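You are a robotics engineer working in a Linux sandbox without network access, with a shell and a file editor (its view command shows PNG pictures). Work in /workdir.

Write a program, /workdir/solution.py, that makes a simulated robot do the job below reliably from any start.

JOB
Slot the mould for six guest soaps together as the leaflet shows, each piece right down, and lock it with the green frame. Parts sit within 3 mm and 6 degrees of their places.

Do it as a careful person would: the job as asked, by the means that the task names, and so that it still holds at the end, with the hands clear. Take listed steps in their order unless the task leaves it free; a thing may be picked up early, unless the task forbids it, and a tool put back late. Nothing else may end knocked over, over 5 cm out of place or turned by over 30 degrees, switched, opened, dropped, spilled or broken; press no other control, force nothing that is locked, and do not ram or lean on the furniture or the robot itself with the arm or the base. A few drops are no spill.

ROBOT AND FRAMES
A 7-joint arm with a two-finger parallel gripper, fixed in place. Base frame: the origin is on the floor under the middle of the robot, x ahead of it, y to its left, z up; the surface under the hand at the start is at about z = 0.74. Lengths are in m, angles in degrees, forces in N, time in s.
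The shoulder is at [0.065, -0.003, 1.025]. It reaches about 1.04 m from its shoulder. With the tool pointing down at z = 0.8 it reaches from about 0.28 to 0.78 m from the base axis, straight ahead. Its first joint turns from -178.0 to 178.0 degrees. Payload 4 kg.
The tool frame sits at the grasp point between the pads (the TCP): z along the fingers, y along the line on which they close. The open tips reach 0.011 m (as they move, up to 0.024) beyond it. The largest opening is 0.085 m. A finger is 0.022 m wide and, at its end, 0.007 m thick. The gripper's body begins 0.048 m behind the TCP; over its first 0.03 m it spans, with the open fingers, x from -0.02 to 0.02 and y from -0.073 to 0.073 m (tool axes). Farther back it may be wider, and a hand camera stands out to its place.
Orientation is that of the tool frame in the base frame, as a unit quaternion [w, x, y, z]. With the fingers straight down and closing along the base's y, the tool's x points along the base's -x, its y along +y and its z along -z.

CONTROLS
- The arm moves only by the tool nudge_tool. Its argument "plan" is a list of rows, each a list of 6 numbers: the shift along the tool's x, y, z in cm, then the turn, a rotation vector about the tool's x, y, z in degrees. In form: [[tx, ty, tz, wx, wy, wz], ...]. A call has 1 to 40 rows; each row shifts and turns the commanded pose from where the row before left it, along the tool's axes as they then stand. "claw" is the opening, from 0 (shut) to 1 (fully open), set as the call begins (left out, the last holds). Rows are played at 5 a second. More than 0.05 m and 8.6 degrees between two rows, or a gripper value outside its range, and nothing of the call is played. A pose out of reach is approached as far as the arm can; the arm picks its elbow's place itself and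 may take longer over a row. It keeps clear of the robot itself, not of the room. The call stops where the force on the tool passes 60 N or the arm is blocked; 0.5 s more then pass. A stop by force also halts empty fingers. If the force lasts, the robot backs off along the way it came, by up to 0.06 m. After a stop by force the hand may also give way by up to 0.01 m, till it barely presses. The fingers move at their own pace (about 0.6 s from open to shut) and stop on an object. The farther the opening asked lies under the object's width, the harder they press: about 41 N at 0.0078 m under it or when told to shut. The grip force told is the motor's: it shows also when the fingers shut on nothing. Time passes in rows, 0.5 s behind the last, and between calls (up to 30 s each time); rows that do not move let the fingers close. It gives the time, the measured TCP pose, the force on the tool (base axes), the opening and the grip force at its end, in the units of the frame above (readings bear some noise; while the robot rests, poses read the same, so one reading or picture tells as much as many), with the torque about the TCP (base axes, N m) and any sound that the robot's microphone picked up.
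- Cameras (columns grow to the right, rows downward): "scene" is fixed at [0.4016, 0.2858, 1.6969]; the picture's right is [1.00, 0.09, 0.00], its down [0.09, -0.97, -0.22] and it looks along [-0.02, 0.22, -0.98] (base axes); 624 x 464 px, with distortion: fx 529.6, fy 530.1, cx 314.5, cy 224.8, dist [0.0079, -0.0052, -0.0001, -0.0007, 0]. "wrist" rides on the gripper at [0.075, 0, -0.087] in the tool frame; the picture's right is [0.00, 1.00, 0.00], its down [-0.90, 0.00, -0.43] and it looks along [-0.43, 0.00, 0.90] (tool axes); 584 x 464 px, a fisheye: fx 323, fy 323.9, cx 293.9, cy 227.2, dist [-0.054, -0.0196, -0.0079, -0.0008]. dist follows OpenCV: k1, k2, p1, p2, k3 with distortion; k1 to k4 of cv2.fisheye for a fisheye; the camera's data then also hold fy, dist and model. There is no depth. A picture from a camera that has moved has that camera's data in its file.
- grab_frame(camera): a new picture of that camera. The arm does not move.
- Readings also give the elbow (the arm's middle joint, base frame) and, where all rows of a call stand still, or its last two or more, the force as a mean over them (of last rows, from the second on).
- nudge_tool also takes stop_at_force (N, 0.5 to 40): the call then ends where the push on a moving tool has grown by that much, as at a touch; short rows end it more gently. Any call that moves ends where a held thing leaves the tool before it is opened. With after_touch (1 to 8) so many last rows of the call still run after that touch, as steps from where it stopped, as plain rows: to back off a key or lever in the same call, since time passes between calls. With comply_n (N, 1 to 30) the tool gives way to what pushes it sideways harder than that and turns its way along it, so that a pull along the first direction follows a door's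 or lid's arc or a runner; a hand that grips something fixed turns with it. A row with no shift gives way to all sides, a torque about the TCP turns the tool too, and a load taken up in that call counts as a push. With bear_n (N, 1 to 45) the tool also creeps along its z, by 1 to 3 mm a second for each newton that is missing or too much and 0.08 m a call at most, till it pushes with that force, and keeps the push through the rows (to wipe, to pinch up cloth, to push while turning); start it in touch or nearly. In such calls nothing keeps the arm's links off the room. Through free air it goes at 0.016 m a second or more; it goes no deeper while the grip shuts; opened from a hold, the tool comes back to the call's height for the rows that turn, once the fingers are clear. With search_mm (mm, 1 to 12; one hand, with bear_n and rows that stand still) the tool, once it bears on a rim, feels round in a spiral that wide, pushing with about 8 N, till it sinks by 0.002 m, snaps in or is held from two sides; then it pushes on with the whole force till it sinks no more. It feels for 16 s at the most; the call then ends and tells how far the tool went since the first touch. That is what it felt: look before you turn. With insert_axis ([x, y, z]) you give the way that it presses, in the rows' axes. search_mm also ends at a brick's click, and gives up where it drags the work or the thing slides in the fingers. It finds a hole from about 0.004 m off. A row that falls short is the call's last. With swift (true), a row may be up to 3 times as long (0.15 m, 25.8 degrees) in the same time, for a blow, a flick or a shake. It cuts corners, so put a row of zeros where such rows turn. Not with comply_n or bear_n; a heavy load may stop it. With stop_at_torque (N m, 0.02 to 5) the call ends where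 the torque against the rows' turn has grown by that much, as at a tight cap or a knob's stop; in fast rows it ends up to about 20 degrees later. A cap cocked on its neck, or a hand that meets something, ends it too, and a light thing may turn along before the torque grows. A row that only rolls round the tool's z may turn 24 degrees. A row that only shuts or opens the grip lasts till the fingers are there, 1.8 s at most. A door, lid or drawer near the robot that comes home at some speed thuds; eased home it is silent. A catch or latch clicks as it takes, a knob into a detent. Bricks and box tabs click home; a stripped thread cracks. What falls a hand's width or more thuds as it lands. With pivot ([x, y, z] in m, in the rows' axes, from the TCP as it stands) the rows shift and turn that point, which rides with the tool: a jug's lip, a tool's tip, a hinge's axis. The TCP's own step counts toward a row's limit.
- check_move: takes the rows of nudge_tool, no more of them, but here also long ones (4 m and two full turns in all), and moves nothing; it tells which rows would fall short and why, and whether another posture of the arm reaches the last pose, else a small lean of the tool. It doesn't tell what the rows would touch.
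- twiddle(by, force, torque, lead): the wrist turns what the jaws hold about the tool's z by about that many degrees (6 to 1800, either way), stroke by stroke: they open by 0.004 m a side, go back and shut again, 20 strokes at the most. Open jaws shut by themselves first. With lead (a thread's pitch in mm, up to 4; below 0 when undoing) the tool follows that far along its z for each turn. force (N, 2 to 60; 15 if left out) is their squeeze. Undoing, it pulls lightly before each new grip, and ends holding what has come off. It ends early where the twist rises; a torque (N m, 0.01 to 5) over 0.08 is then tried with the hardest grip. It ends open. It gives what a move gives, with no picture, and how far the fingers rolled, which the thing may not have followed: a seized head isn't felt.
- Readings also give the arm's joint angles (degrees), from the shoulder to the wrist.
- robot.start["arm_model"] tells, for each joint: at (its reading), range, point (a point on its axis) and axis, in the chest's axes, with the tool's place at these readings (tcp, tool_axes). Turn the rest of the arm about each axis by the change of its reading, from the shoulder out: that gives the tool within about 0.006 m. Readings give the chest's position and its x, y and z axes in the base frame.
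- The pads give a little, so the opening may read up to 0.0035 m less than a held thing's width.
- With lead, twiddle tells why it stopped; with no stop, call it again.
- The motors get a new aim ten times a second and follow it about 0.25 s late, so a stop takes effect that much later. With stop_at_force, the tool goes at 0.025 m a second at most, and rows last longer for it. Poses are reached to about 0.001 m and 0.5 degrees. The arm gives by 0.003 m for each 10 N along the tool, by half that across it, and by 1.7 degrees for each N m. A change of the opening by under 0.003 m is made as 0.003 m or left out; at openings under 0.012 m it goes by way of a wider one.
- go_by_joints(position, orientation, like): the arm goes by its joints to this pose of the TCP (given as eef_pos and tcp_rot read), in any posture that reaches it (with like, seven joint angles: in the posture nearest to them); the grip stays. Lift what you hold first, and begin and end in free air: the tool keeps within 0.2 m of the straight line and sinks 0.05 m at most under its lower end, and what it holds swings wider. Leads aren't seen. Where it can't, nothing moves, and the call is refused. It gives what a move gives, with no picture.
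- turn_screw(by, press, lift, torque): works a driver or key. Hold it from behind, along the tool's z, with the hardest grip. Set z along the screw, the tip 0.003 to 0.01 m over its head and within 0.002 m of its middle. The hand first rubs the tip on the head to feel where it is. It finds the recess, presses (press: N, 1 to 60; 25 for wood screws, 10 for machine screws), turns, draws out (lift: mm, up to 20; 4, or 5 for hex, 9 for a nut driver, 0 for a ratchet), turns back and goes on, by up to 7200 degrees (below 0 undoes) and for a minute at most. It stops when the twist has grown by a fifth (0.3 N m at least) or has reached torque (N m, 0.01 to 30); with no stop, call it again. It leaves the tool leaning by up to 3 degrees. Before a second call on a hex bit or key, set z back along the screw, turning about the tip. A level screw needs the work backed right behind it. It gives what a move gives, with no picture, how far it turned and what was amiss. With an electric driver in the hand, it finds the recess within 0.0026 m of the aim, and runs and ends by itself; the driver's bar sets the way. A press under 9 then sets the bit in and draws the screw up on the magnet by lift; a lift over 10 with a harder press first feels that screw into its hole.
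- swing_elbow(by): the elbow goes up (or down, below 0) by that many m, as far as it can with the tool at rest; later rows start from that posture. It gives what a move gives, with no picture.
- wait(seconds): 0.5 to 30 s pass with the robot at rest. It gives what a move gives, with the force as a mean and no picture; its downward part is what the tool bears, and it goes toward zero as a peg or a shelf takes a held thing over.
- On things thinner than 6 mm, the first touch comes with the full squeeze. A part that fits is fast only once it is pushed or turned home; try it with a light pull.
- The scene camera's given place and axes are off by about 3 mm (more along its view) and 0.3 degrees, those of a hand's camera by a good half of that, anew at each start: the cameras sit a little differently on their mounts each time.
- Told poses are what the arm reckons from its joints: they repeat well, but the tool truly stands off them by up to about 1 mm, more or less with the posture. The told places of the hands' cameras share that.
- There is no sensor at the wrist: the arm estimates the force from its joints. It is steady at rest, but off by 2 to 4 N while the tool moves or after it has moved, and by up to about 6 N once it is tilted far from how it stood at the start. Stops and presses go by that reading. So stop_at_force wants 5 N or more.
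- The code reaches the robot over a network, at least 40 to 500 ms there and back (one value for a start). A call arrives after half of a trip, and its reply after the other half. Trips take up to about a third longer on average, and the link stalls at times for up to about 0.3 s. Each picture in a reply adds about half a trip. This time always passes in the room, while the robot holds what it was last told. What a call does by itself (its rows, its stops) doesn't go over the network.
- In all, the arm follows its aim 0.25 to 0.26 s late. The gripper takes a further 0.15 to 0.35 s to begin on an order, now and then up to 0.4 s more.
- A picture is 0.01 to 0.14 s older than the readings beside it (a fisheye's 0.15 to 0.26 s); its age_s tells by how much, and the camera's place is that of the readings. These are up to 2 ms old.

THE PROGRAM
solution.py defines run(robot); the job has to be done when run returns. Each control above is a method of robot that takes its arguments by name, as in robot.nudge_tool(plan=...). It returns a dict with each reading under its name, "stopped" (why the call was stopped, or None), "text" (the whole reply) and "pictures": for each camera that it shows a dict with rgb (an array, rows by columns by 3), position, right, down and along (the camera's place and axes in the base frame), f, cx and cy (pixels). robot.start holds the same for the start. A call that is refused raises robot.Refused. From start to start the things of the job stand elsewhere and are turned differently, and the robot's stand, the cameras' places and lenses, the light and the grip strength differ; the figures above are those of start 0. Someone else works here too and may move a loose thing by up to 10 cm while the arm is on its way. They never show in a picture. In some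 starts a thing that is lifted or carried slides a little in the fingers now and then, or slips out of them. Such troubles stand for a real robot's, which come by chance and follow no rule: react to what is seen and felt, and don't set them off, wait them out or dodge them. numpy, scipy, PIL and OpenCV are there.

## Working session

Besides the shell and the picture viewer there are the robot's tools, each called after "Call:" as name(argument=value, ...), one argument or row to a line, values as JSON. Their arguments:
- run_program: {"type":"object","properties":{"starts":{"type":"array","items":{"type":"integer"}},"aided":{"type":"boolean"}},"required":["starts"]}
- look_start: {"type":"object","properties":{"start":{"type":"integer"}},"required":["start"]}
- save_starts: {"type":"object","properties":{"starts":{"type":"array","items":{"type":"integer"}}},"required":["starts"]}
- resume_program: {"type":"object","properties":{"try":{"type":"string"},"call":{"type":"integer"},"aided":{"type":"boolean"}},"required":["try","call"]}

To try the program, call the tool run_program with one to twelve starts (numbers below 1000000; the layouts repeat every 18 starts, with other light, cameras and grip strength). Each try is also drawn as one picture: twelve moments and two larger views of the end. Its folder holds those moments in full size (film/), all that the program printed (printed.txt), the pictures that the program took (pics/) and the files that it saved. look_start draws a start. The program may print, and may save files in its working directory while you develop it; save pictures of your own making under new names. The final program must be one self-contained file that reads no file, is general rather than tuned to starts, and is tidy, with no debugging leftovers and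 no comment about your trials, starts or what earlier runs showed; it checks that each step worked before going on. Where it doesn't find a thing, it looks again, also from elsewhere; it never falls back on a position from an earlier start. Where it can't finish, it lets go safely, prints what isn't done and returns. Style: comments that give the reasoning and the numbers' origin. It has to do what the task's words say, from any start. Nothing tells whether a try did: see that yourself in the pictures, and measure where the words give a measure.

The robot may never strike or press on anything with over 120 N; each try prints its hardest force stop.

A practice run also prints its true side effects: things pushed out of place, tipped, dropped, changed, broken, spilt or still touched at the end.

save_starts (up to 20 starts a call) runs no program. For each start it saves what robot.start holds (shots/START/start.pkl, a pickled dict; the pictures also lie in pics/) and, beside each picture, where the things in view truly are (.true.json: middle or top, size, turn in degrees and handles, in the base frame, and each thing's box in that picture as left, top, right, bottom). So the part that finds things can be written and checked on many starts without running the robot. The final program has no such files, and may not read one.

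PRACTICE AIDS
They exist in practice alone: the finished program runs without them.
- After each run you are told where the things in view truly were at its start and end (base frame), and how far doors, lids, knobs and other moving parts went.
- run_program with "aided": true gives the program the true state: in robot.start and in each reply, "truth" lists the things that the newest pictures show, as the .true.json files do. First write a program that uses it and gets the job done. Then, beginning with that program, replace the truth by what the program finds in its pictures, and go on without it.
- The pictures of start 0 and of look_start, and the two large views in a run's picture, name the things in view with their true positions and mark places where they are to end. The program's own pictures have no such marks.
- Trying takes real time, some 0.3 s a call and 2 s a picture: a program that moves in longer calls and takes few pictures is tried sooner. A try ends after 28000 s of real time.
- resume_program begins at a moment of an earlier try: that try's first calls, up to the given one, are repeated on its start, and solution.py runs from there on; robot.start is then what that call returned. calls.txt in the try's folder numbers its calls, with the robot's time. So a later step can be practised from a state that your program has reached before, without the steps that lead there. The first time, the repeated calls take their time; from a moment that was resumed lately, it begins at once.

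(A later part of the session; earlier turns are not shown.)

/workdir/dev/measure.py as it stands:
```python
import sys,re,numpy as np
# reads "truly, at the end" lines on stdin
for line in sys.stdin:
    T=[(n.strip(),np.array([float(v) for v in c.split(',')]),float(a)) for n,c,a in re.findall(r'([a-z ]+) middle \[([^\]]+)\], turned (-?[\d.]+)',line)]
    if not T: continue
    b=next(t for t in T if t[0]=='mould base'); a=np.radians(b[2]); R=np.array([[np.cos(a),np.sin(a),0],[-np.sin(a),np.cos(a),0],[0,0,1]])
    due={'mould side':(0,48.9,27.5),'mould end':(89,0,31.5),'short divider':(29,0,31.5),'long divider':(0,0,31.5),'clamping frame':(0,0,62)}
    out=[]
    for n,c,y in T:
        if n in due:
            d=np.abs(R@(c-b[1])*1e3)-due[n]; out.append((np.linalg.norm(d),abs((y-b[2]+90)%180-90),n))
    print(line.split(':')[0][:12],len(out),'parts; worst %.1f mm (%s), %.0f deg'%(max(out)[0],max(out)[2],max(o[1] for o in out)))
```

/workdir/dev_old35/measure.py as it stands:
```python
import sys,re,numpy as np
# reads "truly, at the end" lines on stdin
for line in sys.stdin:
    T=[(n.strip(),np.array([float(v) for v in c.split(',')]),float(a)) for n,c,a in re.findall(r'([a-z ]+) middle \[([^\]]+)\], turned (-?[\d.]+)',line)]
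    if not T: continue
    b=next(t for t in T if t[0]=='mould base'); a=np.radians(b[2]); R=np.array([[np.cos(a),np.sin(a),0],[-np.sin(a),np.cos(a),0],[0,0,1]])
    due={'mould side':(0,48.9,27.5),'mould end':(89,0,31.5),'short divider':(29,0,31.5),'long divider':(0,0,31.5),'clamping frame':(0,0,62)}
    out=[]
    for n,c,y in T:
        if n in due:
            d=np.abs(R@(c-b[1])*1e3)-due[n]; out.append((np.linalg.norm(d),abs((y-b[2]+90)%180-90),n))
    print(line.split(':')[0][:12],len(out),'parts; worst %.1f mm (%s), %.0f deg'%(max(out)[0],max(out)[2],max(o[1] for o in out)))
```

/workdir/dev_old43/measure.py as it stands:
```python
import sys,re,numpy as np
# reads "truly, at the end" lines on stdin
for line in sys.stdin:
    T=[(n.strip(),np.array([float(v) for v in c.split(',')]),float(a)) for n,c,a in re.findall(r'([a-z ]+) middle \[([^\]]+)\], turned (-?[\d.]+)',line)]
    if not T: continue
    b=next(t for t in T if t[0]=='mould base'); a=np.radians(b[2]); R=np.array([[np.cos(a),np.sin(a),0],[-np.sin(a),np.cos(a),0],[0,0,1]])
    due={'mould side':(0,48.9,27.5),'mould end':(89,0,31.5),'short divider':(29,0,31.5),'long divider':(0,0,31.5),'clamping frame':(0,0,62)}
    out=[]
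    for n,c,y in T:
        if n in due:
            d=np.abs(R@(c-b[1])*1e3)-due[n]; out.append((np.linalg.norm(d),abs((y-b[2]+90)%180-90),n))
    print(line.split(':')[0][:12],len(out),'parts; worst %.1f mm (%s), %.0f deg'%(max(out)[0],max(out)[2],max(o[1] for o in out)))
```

View /workdir/runs/046_start1029/film.png

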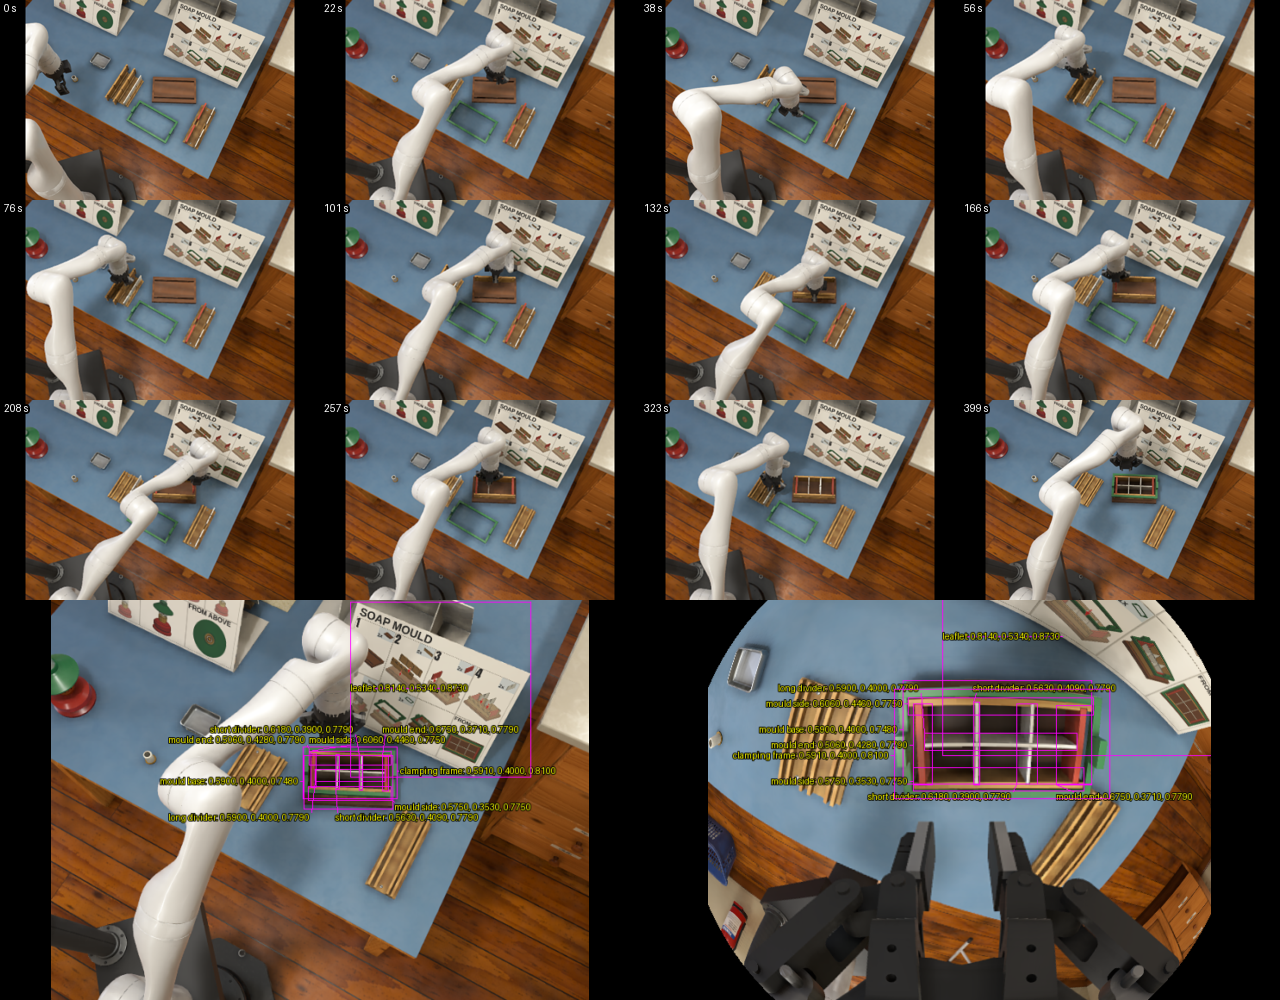

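View /workdir/runs/046_start1035/film.png

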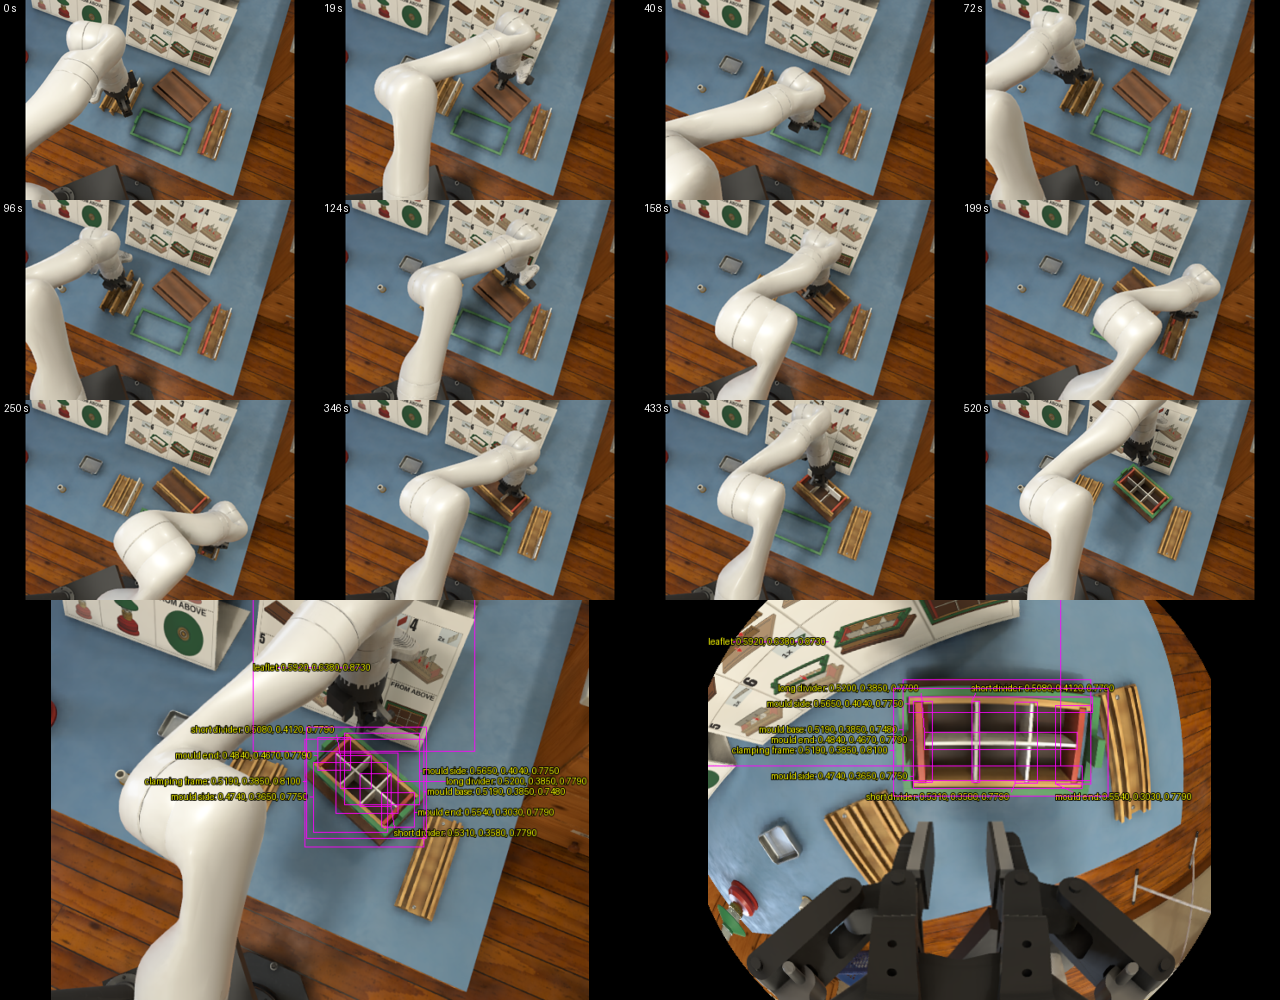

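View /workdir/runs/046_start1036/film.png

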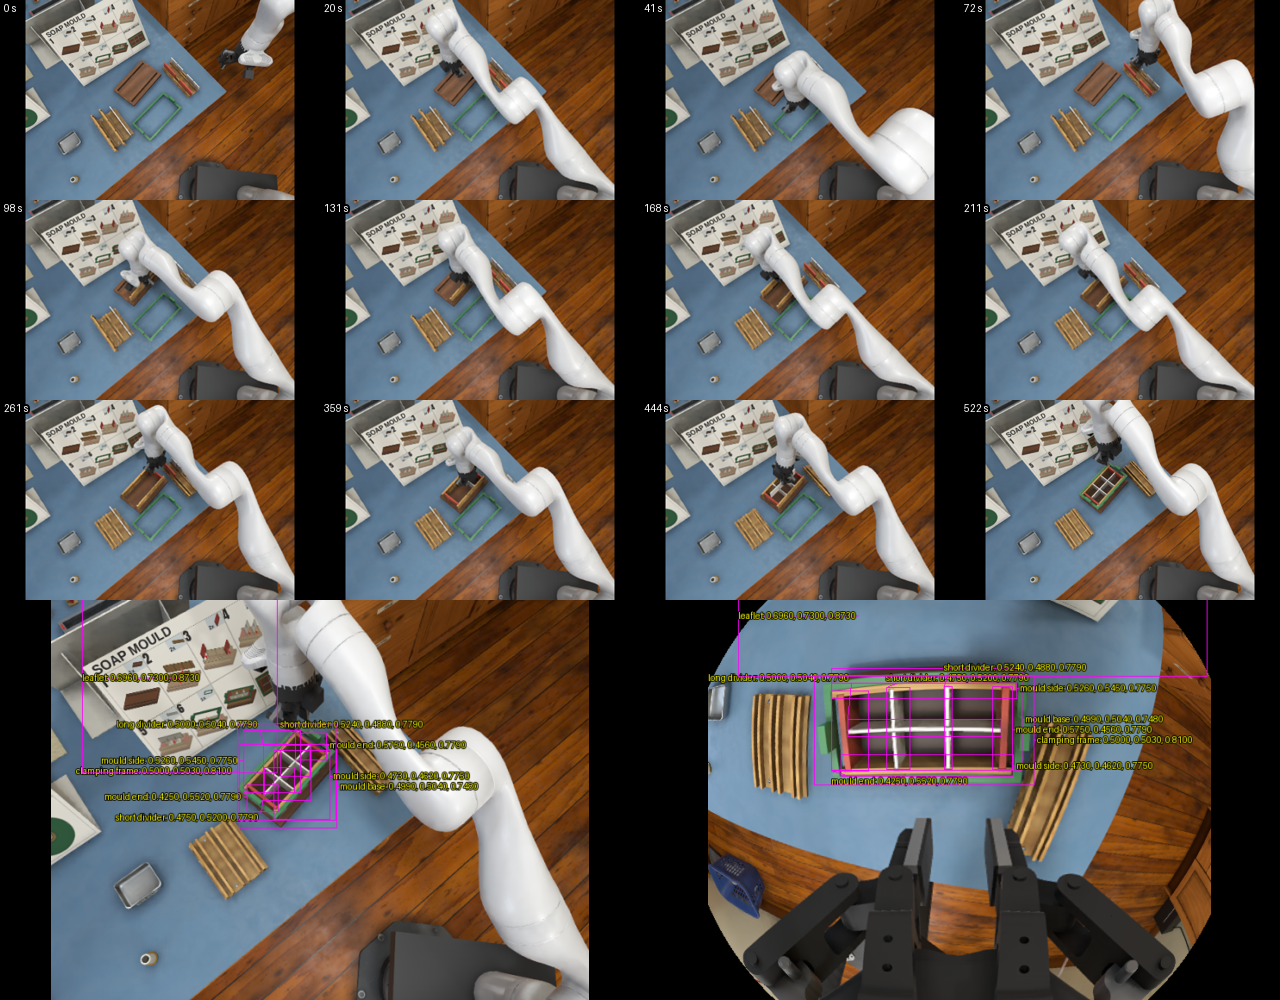

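View /workdir/runs/046_start1038/film.png

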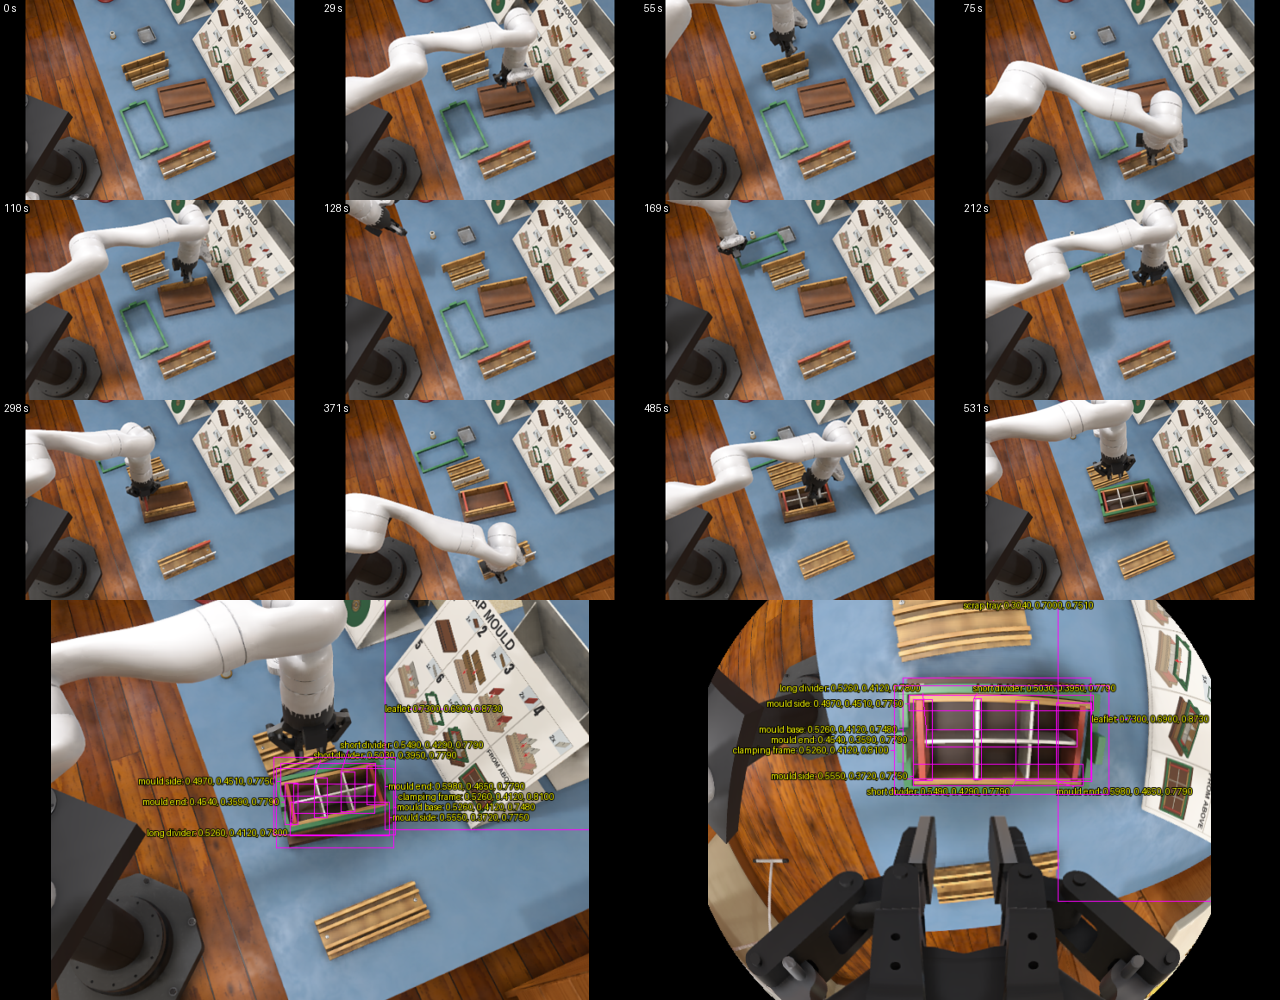

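```bash
cd /workdir; md5sum solution.py runs/04[456]_*/solution.py | cut -c1-8 | sort | uniq -c; cat > /tmp/m46.txt <<'E'
1029: mould base middle [0.59, 0.4, 0.748], turned 161.0 degrees; mould side middle [0.575, 0.353, 0.775], turned -19.0 degrees; mould side middle [0.606, 0.446, 0.775], turned 161.0 degrees; mould end middle [0.675, 0.371, 0.779], turned -19.0 degrees; mould end middle [0.506, 0.428, 0.779], turned -19.0 degrees; short divider middle [0.618, 0.39, 0.779], turned -19.0 degrees; short divider middle [0.563, 0.409, 0.779], turned -19.0 degrees; long divider middle [0.59, 0.4, 0.779], turned 161.0 degrees; clamping frame middle [0.591, 0.4, 0.81], turned -19.0 degrees
1035: mould base middle [0.519, 0.385, 0.748], turned -67.0 degrees; mould side middle [0.474, 0.365, 0.775], turned -67.0 degrees; mould side middle [0.565, 0.404, 0.775], turned 113.0 degrees; mould end middle [0.484, 0.467, 0.779], turned -67.0 degrees; mould end middle [0.554, 0.303, 0.779], turned -67.0 degrees; short divider middle [0.508, 0.412, 0.779], turned -67.0 degrees; short divider middle [0.531, 0.358, 0.779], turned -67.0 degrees; long divider middle [0.52, 0.385, 0.779], turned 114.0 degrees; clamping frame middle [0.519, 0.385, 0.81], turned -67.0 degrees
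1036: mould base middle [0.499, 0.504, 0.748], turned -33.0 degrees; mould side middle [0.526, 0.545, 0.775], turned 147.0 degrees; mould side middle [0.473, 0.462, 0.775], turned -33.0 degrees; mould end middle [0.575, 0.456, 0.779], turned -33.0 degrees; mould end middle [0.425, 0.552, 0.779], turned -33.0 degrees; short divider middle [0.475, 0.52, 0.779], turned -33.0 degrees; short divider middle [0.524, 0.488, 0.779], turned -33.0 degrees; long divider middle [0.5, 0.504, 0.779], turned -33.0 degrees; clamping frame middle [0.5, 0.503, 0.81], turned -33.0 degrees
1038: mould base middle [0.526, 0.412, 0.748], turned -144.0 degrees; mould side middle [0.555, 0.372, 0.775], turned 36.0 degrees; mould side middle [0.497, 0.451, 0.775], turned -144.0 degrees; mould end middle [0.454, 0.359, 0.779], turned 36.0 degrees; mould end middle [0.598, 0.465, 0.779], turned 36.0 degrees; short divider middle [0.503, 0.395, 0.779], turned 36.0 degrees; short divider middle [0.549, 0.429, 0.779], turned 36.0 degrees; long divider middle [0.526, 0.412, 0.78], turned 37.0 degrees; clamping frame middle [0.526, 0.412, 0.81], turned -144.0 degrees
E
python3 dev/measure.py < /tmp/m46.txt; grep -n "def out_of_reach" -A28 solution.py
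```

```text
     13 c1b12c79
1029 8 parts; worst 1.3 mm (mould side), 0 deg
1035 8 parts; worst 1.1 mm (long divider), 1 deg
1036 8 parts; worst 1.5 mm (mould end), 0 deg
1038 8 parts; worst 0.8 mm (mould end), 1 deg
1434:    def out_of_reach(self, place):
1435-        """The worst strain that the empty seats would ask for with the base at this place."""
1436-        return max([0] + [min(self.seat_strain(shape, place @ ways[0], hold) for hold, _ in holds(shape, most=10))
1437-                          for shape in ORDER for ways in self.free_seats(shape)])
1438-
1439-    def room(self, shape, place, others):
1440-        """The least gap in plan between a shape at this place and other things."""
1441-        points, gaps = apply(place, shape.points[::4]), [np.inf]
1442-        for other in others:
1443-            there = apply(inv(other.world()), points)
1444-            gaps.append(np.maximum(other.shape.low - there, there - other.shape.high)[:, :2].max(1).min())
1445-        return min(gaps)
1446-
1447-    def nearer_way(self):
1448-        """The base's places half way along and at the end of the shortest free shift into reach."""
1449-        x, y = self.arm.shoulder[:2] - self.base.local[:2, 3]
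1450-        fixed = [b for b in self.others(self.base) if b is not self.frame]
1451-        for length, aside in product(np.arange(0.005, 0.2, 0.005), (0, 12, -12, 25, -25, 40, -40, 55, -55)):
1452-            shift = pose(yaw=np.arctan2(y, x) / DEG + aside)[:3, 0] * length
1453-            way = [pose(*shift * share) @ self.base.local for share in (0.5, 1)]
1454-            if min(self.room(BASE, place, fixed) for place in way) > 4 * MM and self.out_of_reach(way[1]) == 0:
1455-                return way
1456-        raise Unfinished("the mould is out of reach and hemmed in")
1457-
1458-    # ------------------------------------------------------------ ways back for a stray
1459-
1460-    def hand_fits(self, T, opening, others, backs=(0,)):
1461-        """Whether the hand is clear of the table and of other things; the tips alone may touch."""
1462-        hand = gripper(round(opening / MM))
```

Call:
run_program(
  starts=[1039,1040,1041,1042,1043,1055],
)

```text
start 1039: the program ran to its end; ended at 421 s after 319 calls; force stops 0; side effects: none; picture: runs/047_start1039/film.png
truly, at the start (base frame, m): mould base middle [0.441, 0.47, 0.748], turned -41.0 degrees; mould side middle [0.183, 0.581, 0.773], turned -135.0 degrees; mould side middle [0.214, 0.55, 0.773], turned -135.0 degrees; mould end middle [0.45, 0.228, 0.769], turned -45.0 degrees; mould end middle [0.536, 0.314, 0.769], turned -45.0 degrees; short divider middle [0.482, 0.195, 0.769], turned -45.0 degrees; short divider middle [0.568, 0.282, 0.769], turned -45.0 degrees; long divider middle [0.247, 0.517, 0.77], turned 45.0 degrees; clamping frame middle [0.311, 0.332, 0.757], turned 154.0 degrees
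truly, at the end (base frame, m): mould base middle [0.441, 0.47, 0.748], turned -41.0 degrees; mould side middle [0.409, 0.433, 0.775], turned -41.0 degrees; mould side middle [0.474, 0.507, 0.775], turned 139.0 degrees; mould end middle [0.375, 0.529, 0.779], turned -41.0 degrees; mould end middle [0.509, 0.412, 0.779], turned -41.0 degrees; short divider middle [0.42, 0.489, 0.779], turned -41.0 degrees; short divider middle [0.464, 0.451, 0.779], turned -41.0 degrees; long divider middle [0.442, 0.471, 0.78], turned -41.0 degrees; clamping frame middle [0.442, 0.47, 0.81], turned 139.0 degrees; leaflet middle [0.588, 0.673, 0.873], turned -40.0 degrees; scrap tray middle [0.127, 0.735, 0.751], turned -45.0 degrees
The mould is together and locked.

start 1040: the program ran to its end; ended at 453 s after 313 calls; force stops 0; side effects: none; picture: runs/047_start1040/film.png
truly, at the start (base frame, m): mould base middle [0.594, 0.474, 0.748], turned -50.0 degrees; mould side middle [0.324, 0.581, 0.773], turned -135.0 degrees; mould side middle [0.355, 0.55, 0.773], turned -135.0 degrees; mould end middle [0.591, 0.228, 0.769], turned -45.0 degrees; mould end middle [0.677, 0.314, 0.769], turned -45.0 degrees; short divider middle [0.624, 0.195, 0.769], turned -45.0 degrees; short divider middle [0.71, 0.282, 0.769], turned -45.0 degrees; long divider middle [0.388, 0.517, 0.77], turned 45.0 degrees; clamping frame middle [0.445, 0.326, 0.757], turned -40.0 degrees; new wick middle [0.12, 0.672, 0.756], turned -45.0 degrees
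truly, at the end (base frame, m): mould base middle [0.556, 0.442, 0.748], turned -51.0 degrees; mould side middle [0.594, 0.473, 0.775], turned 129.0 degrees; mould side middle [0.518, 0.411, 0.775], turned -51.0 degrees; mould end middle [0.5, 0.511, 0.779], turned -51.0 degrees; mould end middle [0.613, 0.373, 0.779], turned -51.0 degrees; short divider middle [0.538, 0.465, 0.779], turned -51.0 degrees; short divider middle [0.575, 0.42, 0.779], turned -51.0 degrees; long divider middle [0.556, 0.442, 0.779], turned -51.0 degrees; clamping frame middle [0.557, 0.442, 0.81], turned -51.0 degrees; leaflet middle [0.742, 0.65, 0.873], turned -38.0 degrees; scrap tray middle [0.268, 0.735, 0.751], turned -45.0 degrees
The mould is together and locked.

start 1041: the program ran to its end; ended at 434 s after 313 calls; force stops 0; side effects: none; picture: runs/047_start1041/film.png
truly, at the start (base frame, m): mould base middle [0.617, 0.445, 0.748], turned -58.0 degrees; mould side middle [0.359, 0.546, 0.773], turned -135.0 degrees; mould side middle [0.39, 0.515, 0.773], turned -135.0 degrees; mould end middle [0.626, 0.193, 0.769], turned -45.0 degrees; mould end middle [0.713, 0.279, 0.769], turned -45.0 degrees; short divider middle [0.659, 0.16, 0.769], turned -45.0 degrees; short divider middle [0.745, 0.246, 0.769], turned -45.0 degrees; long divider middle [0.423, 0.482, 0.77], turned 45.0 degrees; clamping frame middle [0.474, 0.311, 0.757], turned -51.0 degrees
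truly, at the end (base frame, m): mould base middle [0.581, 0.418, 0.748], turned -58.0 degrees; mould side middle [0.623, 0.443, 0.775], turned 122.0 degrees; mould side middle [0.539, 0.391, 0.775], turned -58.0 degrees; mould end middle [0.534, 0.493, 0.779], turned -58.0 degrees; mould end middle [0.628, 0.341, 0.779], turned -58.0 degrees; short divider middle [0.596, 0.393, 0.779], turned -58.0 degrees; short divider middle [0.565, 0.442, 0.779], turned -58.0 degrees; long divider middle [0.581, 0.417, 0.779], turned -57.0 degrees; clamping frame middle [0.581, 0.418, 0.81], turned -58.0 degrees; leaflet middle [0.804, 0.604, 0.873], turned -45.0 degrees; scrap tray middle [0.304, 0.7, 0.751], turned -45.0 degrees
The mould is together and locked.

start 1042: the program ran to its end; ended at 551 s after 302 calls; force stops 0; side effects: none; picture: runs/047_start1042/film.png
truly, at the start (base frame, m): mould base middle [0.556, 0.389, 0.748], turned -40.0 degrees; mould side middle [0.324, 0.51, 0.773], turned -135.0 degrees; mould side middle [0.355, 0.479, 0.773], turned -135.0 degrees; mould end middle [0.591, 0.157, 0.769], turned -45.0 degrees; mould end middle [0.677, 0.244, 0.769], turned -45.0 degrees; short divider middle [0.624, 0.125, 0.769], turned -45.0 degrees; short divider middle [0.71, 0.211, 0.769], turned -45.0 degrees; long divider middle [0.388, 0.446, 0.77], turned 45.0 degrees; clamping frame middle [0.416, 0.262, 0.757], turned -44.0 degrees; new wick middle [0.12, 0.601, 0.756], turned -45.0 degrees; scrap tray middle [0.268, 0.665, 0.751], turned -45.0 degrees
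truly, at the end (base frame, m): mould base middle [0.557, 0.391, 0.748], turned -40.0 degrees; mould side middle [0.526, 0.354, 0.775], turned -41.0 degrees; mould side middle [0.589, 0.428, 0.775], turned 140.0 degrees; mould end middle [0.49, 0.449, 0.779], turned -41.0 degrees; mould end middle [0.626, 0.333, 0.779], turned -40.0 degrees; short divider middle [0.536, 0.41, 0.779], turned -40.0 degrees; short divider middle [0.58, 0.372, 0.779], turned -40.0 degrees; long divider middle [0.558, 0.391, 0.78], turned -40.0 degrees; clamping frame middle [0.558, 0.391, 0.81], turned -41.0 degrees; leaflet middle [0.762, 0.504, 0.873], turned -54.0 degrees; scrap tray middle [0.268, 0.665, 0.751], turned -45.0 degrees
The mould is together and locked.

start 1043: the program ran to its end; ended at 497 s after 368 calls; force stops 0; side effects: none; picture: runs/047_start1043/film.png
truly, at the start (base frame, m): mould base middle [0.631, 0.41, 0.748], turned -49.0 degrees; mould side middle [0.395, 0.51, 0.773], turned -135.0 degrees; mould side middle [0.426, 0.479, 0.773], turned -135.0 degrees; mould end middle [0.662, 0.157, 0.769], turned -45.0 degrees; mould end middle [0.748, 0.243, 0.769], turned -45.0 degrees; short divider middle [0.694, 0.124, 0.769], turned -45.0 degrees; short divider middle [0.781, 0.211, 0.769], turned -45.0 degrees; long divider middle [0.459, 0.446, 0.77], turned 45.0 degrees; clamping frame middle [0.507, 0.258, 0.757], turned -53.0 degrees
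truly, at the end (base frame, m): mould base middle [0.602, 0.389, 0.748], turned -48.0 degrees; mould side middle [0.639, 0.421, 0.775], turned 132.0 degrees; mould side middle [0.566, 0.356, 0.775], turned -48.0 degrees; mould end middle [0.662, 0.322, 0.779], turned -48.0 degrees; mould end middle [0.543, 0.455, 0.779], turned -48.0 degrees; short divider middle [0.622, 0.367, 0.779], turned -48.0 degrees; short divider middle [0.584, 0.41, 0.779], turned -48.0 degrees; long divider middle [0.603, 0.389, 0.779], turned -48.0 degrees; clamping frame middle [0.603, 0.388, 0.81], turned -48.0 degrees; leaflet middle [0.815, 0.535, 0.873], turned -40.0 degrees; scrap tray middle [0.339, 0.665, 0.751], turned -45.0 degrees
The short divider has slid by 10 mm in the fingers.
The short divider has slid by 20 mm in the fingers.
The short divider did not go in and is put back.
The side has tipped and is set upright.
The mould is together and locked.

start 1055: the program ran to its end; ended at 476 s after 353 calls; force stops 0; side effects: none; picture: runs/047_start1055/film.png
truly, at the start (base frame, m): mould base middle [0.586, 0.417, 0.748], turned -50.0 degrees; mould side middle [0.324, 0.51, 0.773], turned -135.0 degrees; mould side middle [0.355, 0.479, 0.773], turned -135.0 degrees; mould end middle [0.591, 0.157, 0.769], turned -45.0 degrees; mould end middle [0.677, 0.244, 0.769], turned -45.0 degrees; short divider middle [0.624, 0.125, 0.769], turned -45.0 degrees; short divider middle [0.71, 0.211, 0.769], turned -45.0 degrees; long divider middle [0.388, 0.446, 0.77], turned 45.0 degrees; clamping frame middle [0.476, 0.272, 0.757], turned 123.0 degrees
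truly, at the end (base frame, m): mould base middle [0.583, 0.416, 0.748], turned -50.0 degrees; mould side middle [0.621, 0.448, 0.775], turned 130.0 degrees; mould side middle [0.546, 0.385, 0.775], turned -50.0 degrees; mould end middle [0.526, 0.484, 0.779], turned -49.0 degrees; mould end middle [0.641, 0.348, 0.779], turned -50.0 degrees; short divider middle [0.565, 0.439, 0.779], turned -50.0 degrees; short divider middle [0.602, 0.395, 0.779], turned -50.0 degrees; long divider middle [0.584, 0.417, 0.779], turned -50.0 degrees; clamping frame middle [0.584, 0.416, 0.81], turned 130.0 degrees; leaflet middle [0.786, 0.532, 0.873], turned -37.0 degrees
The mould is together and locked.
```

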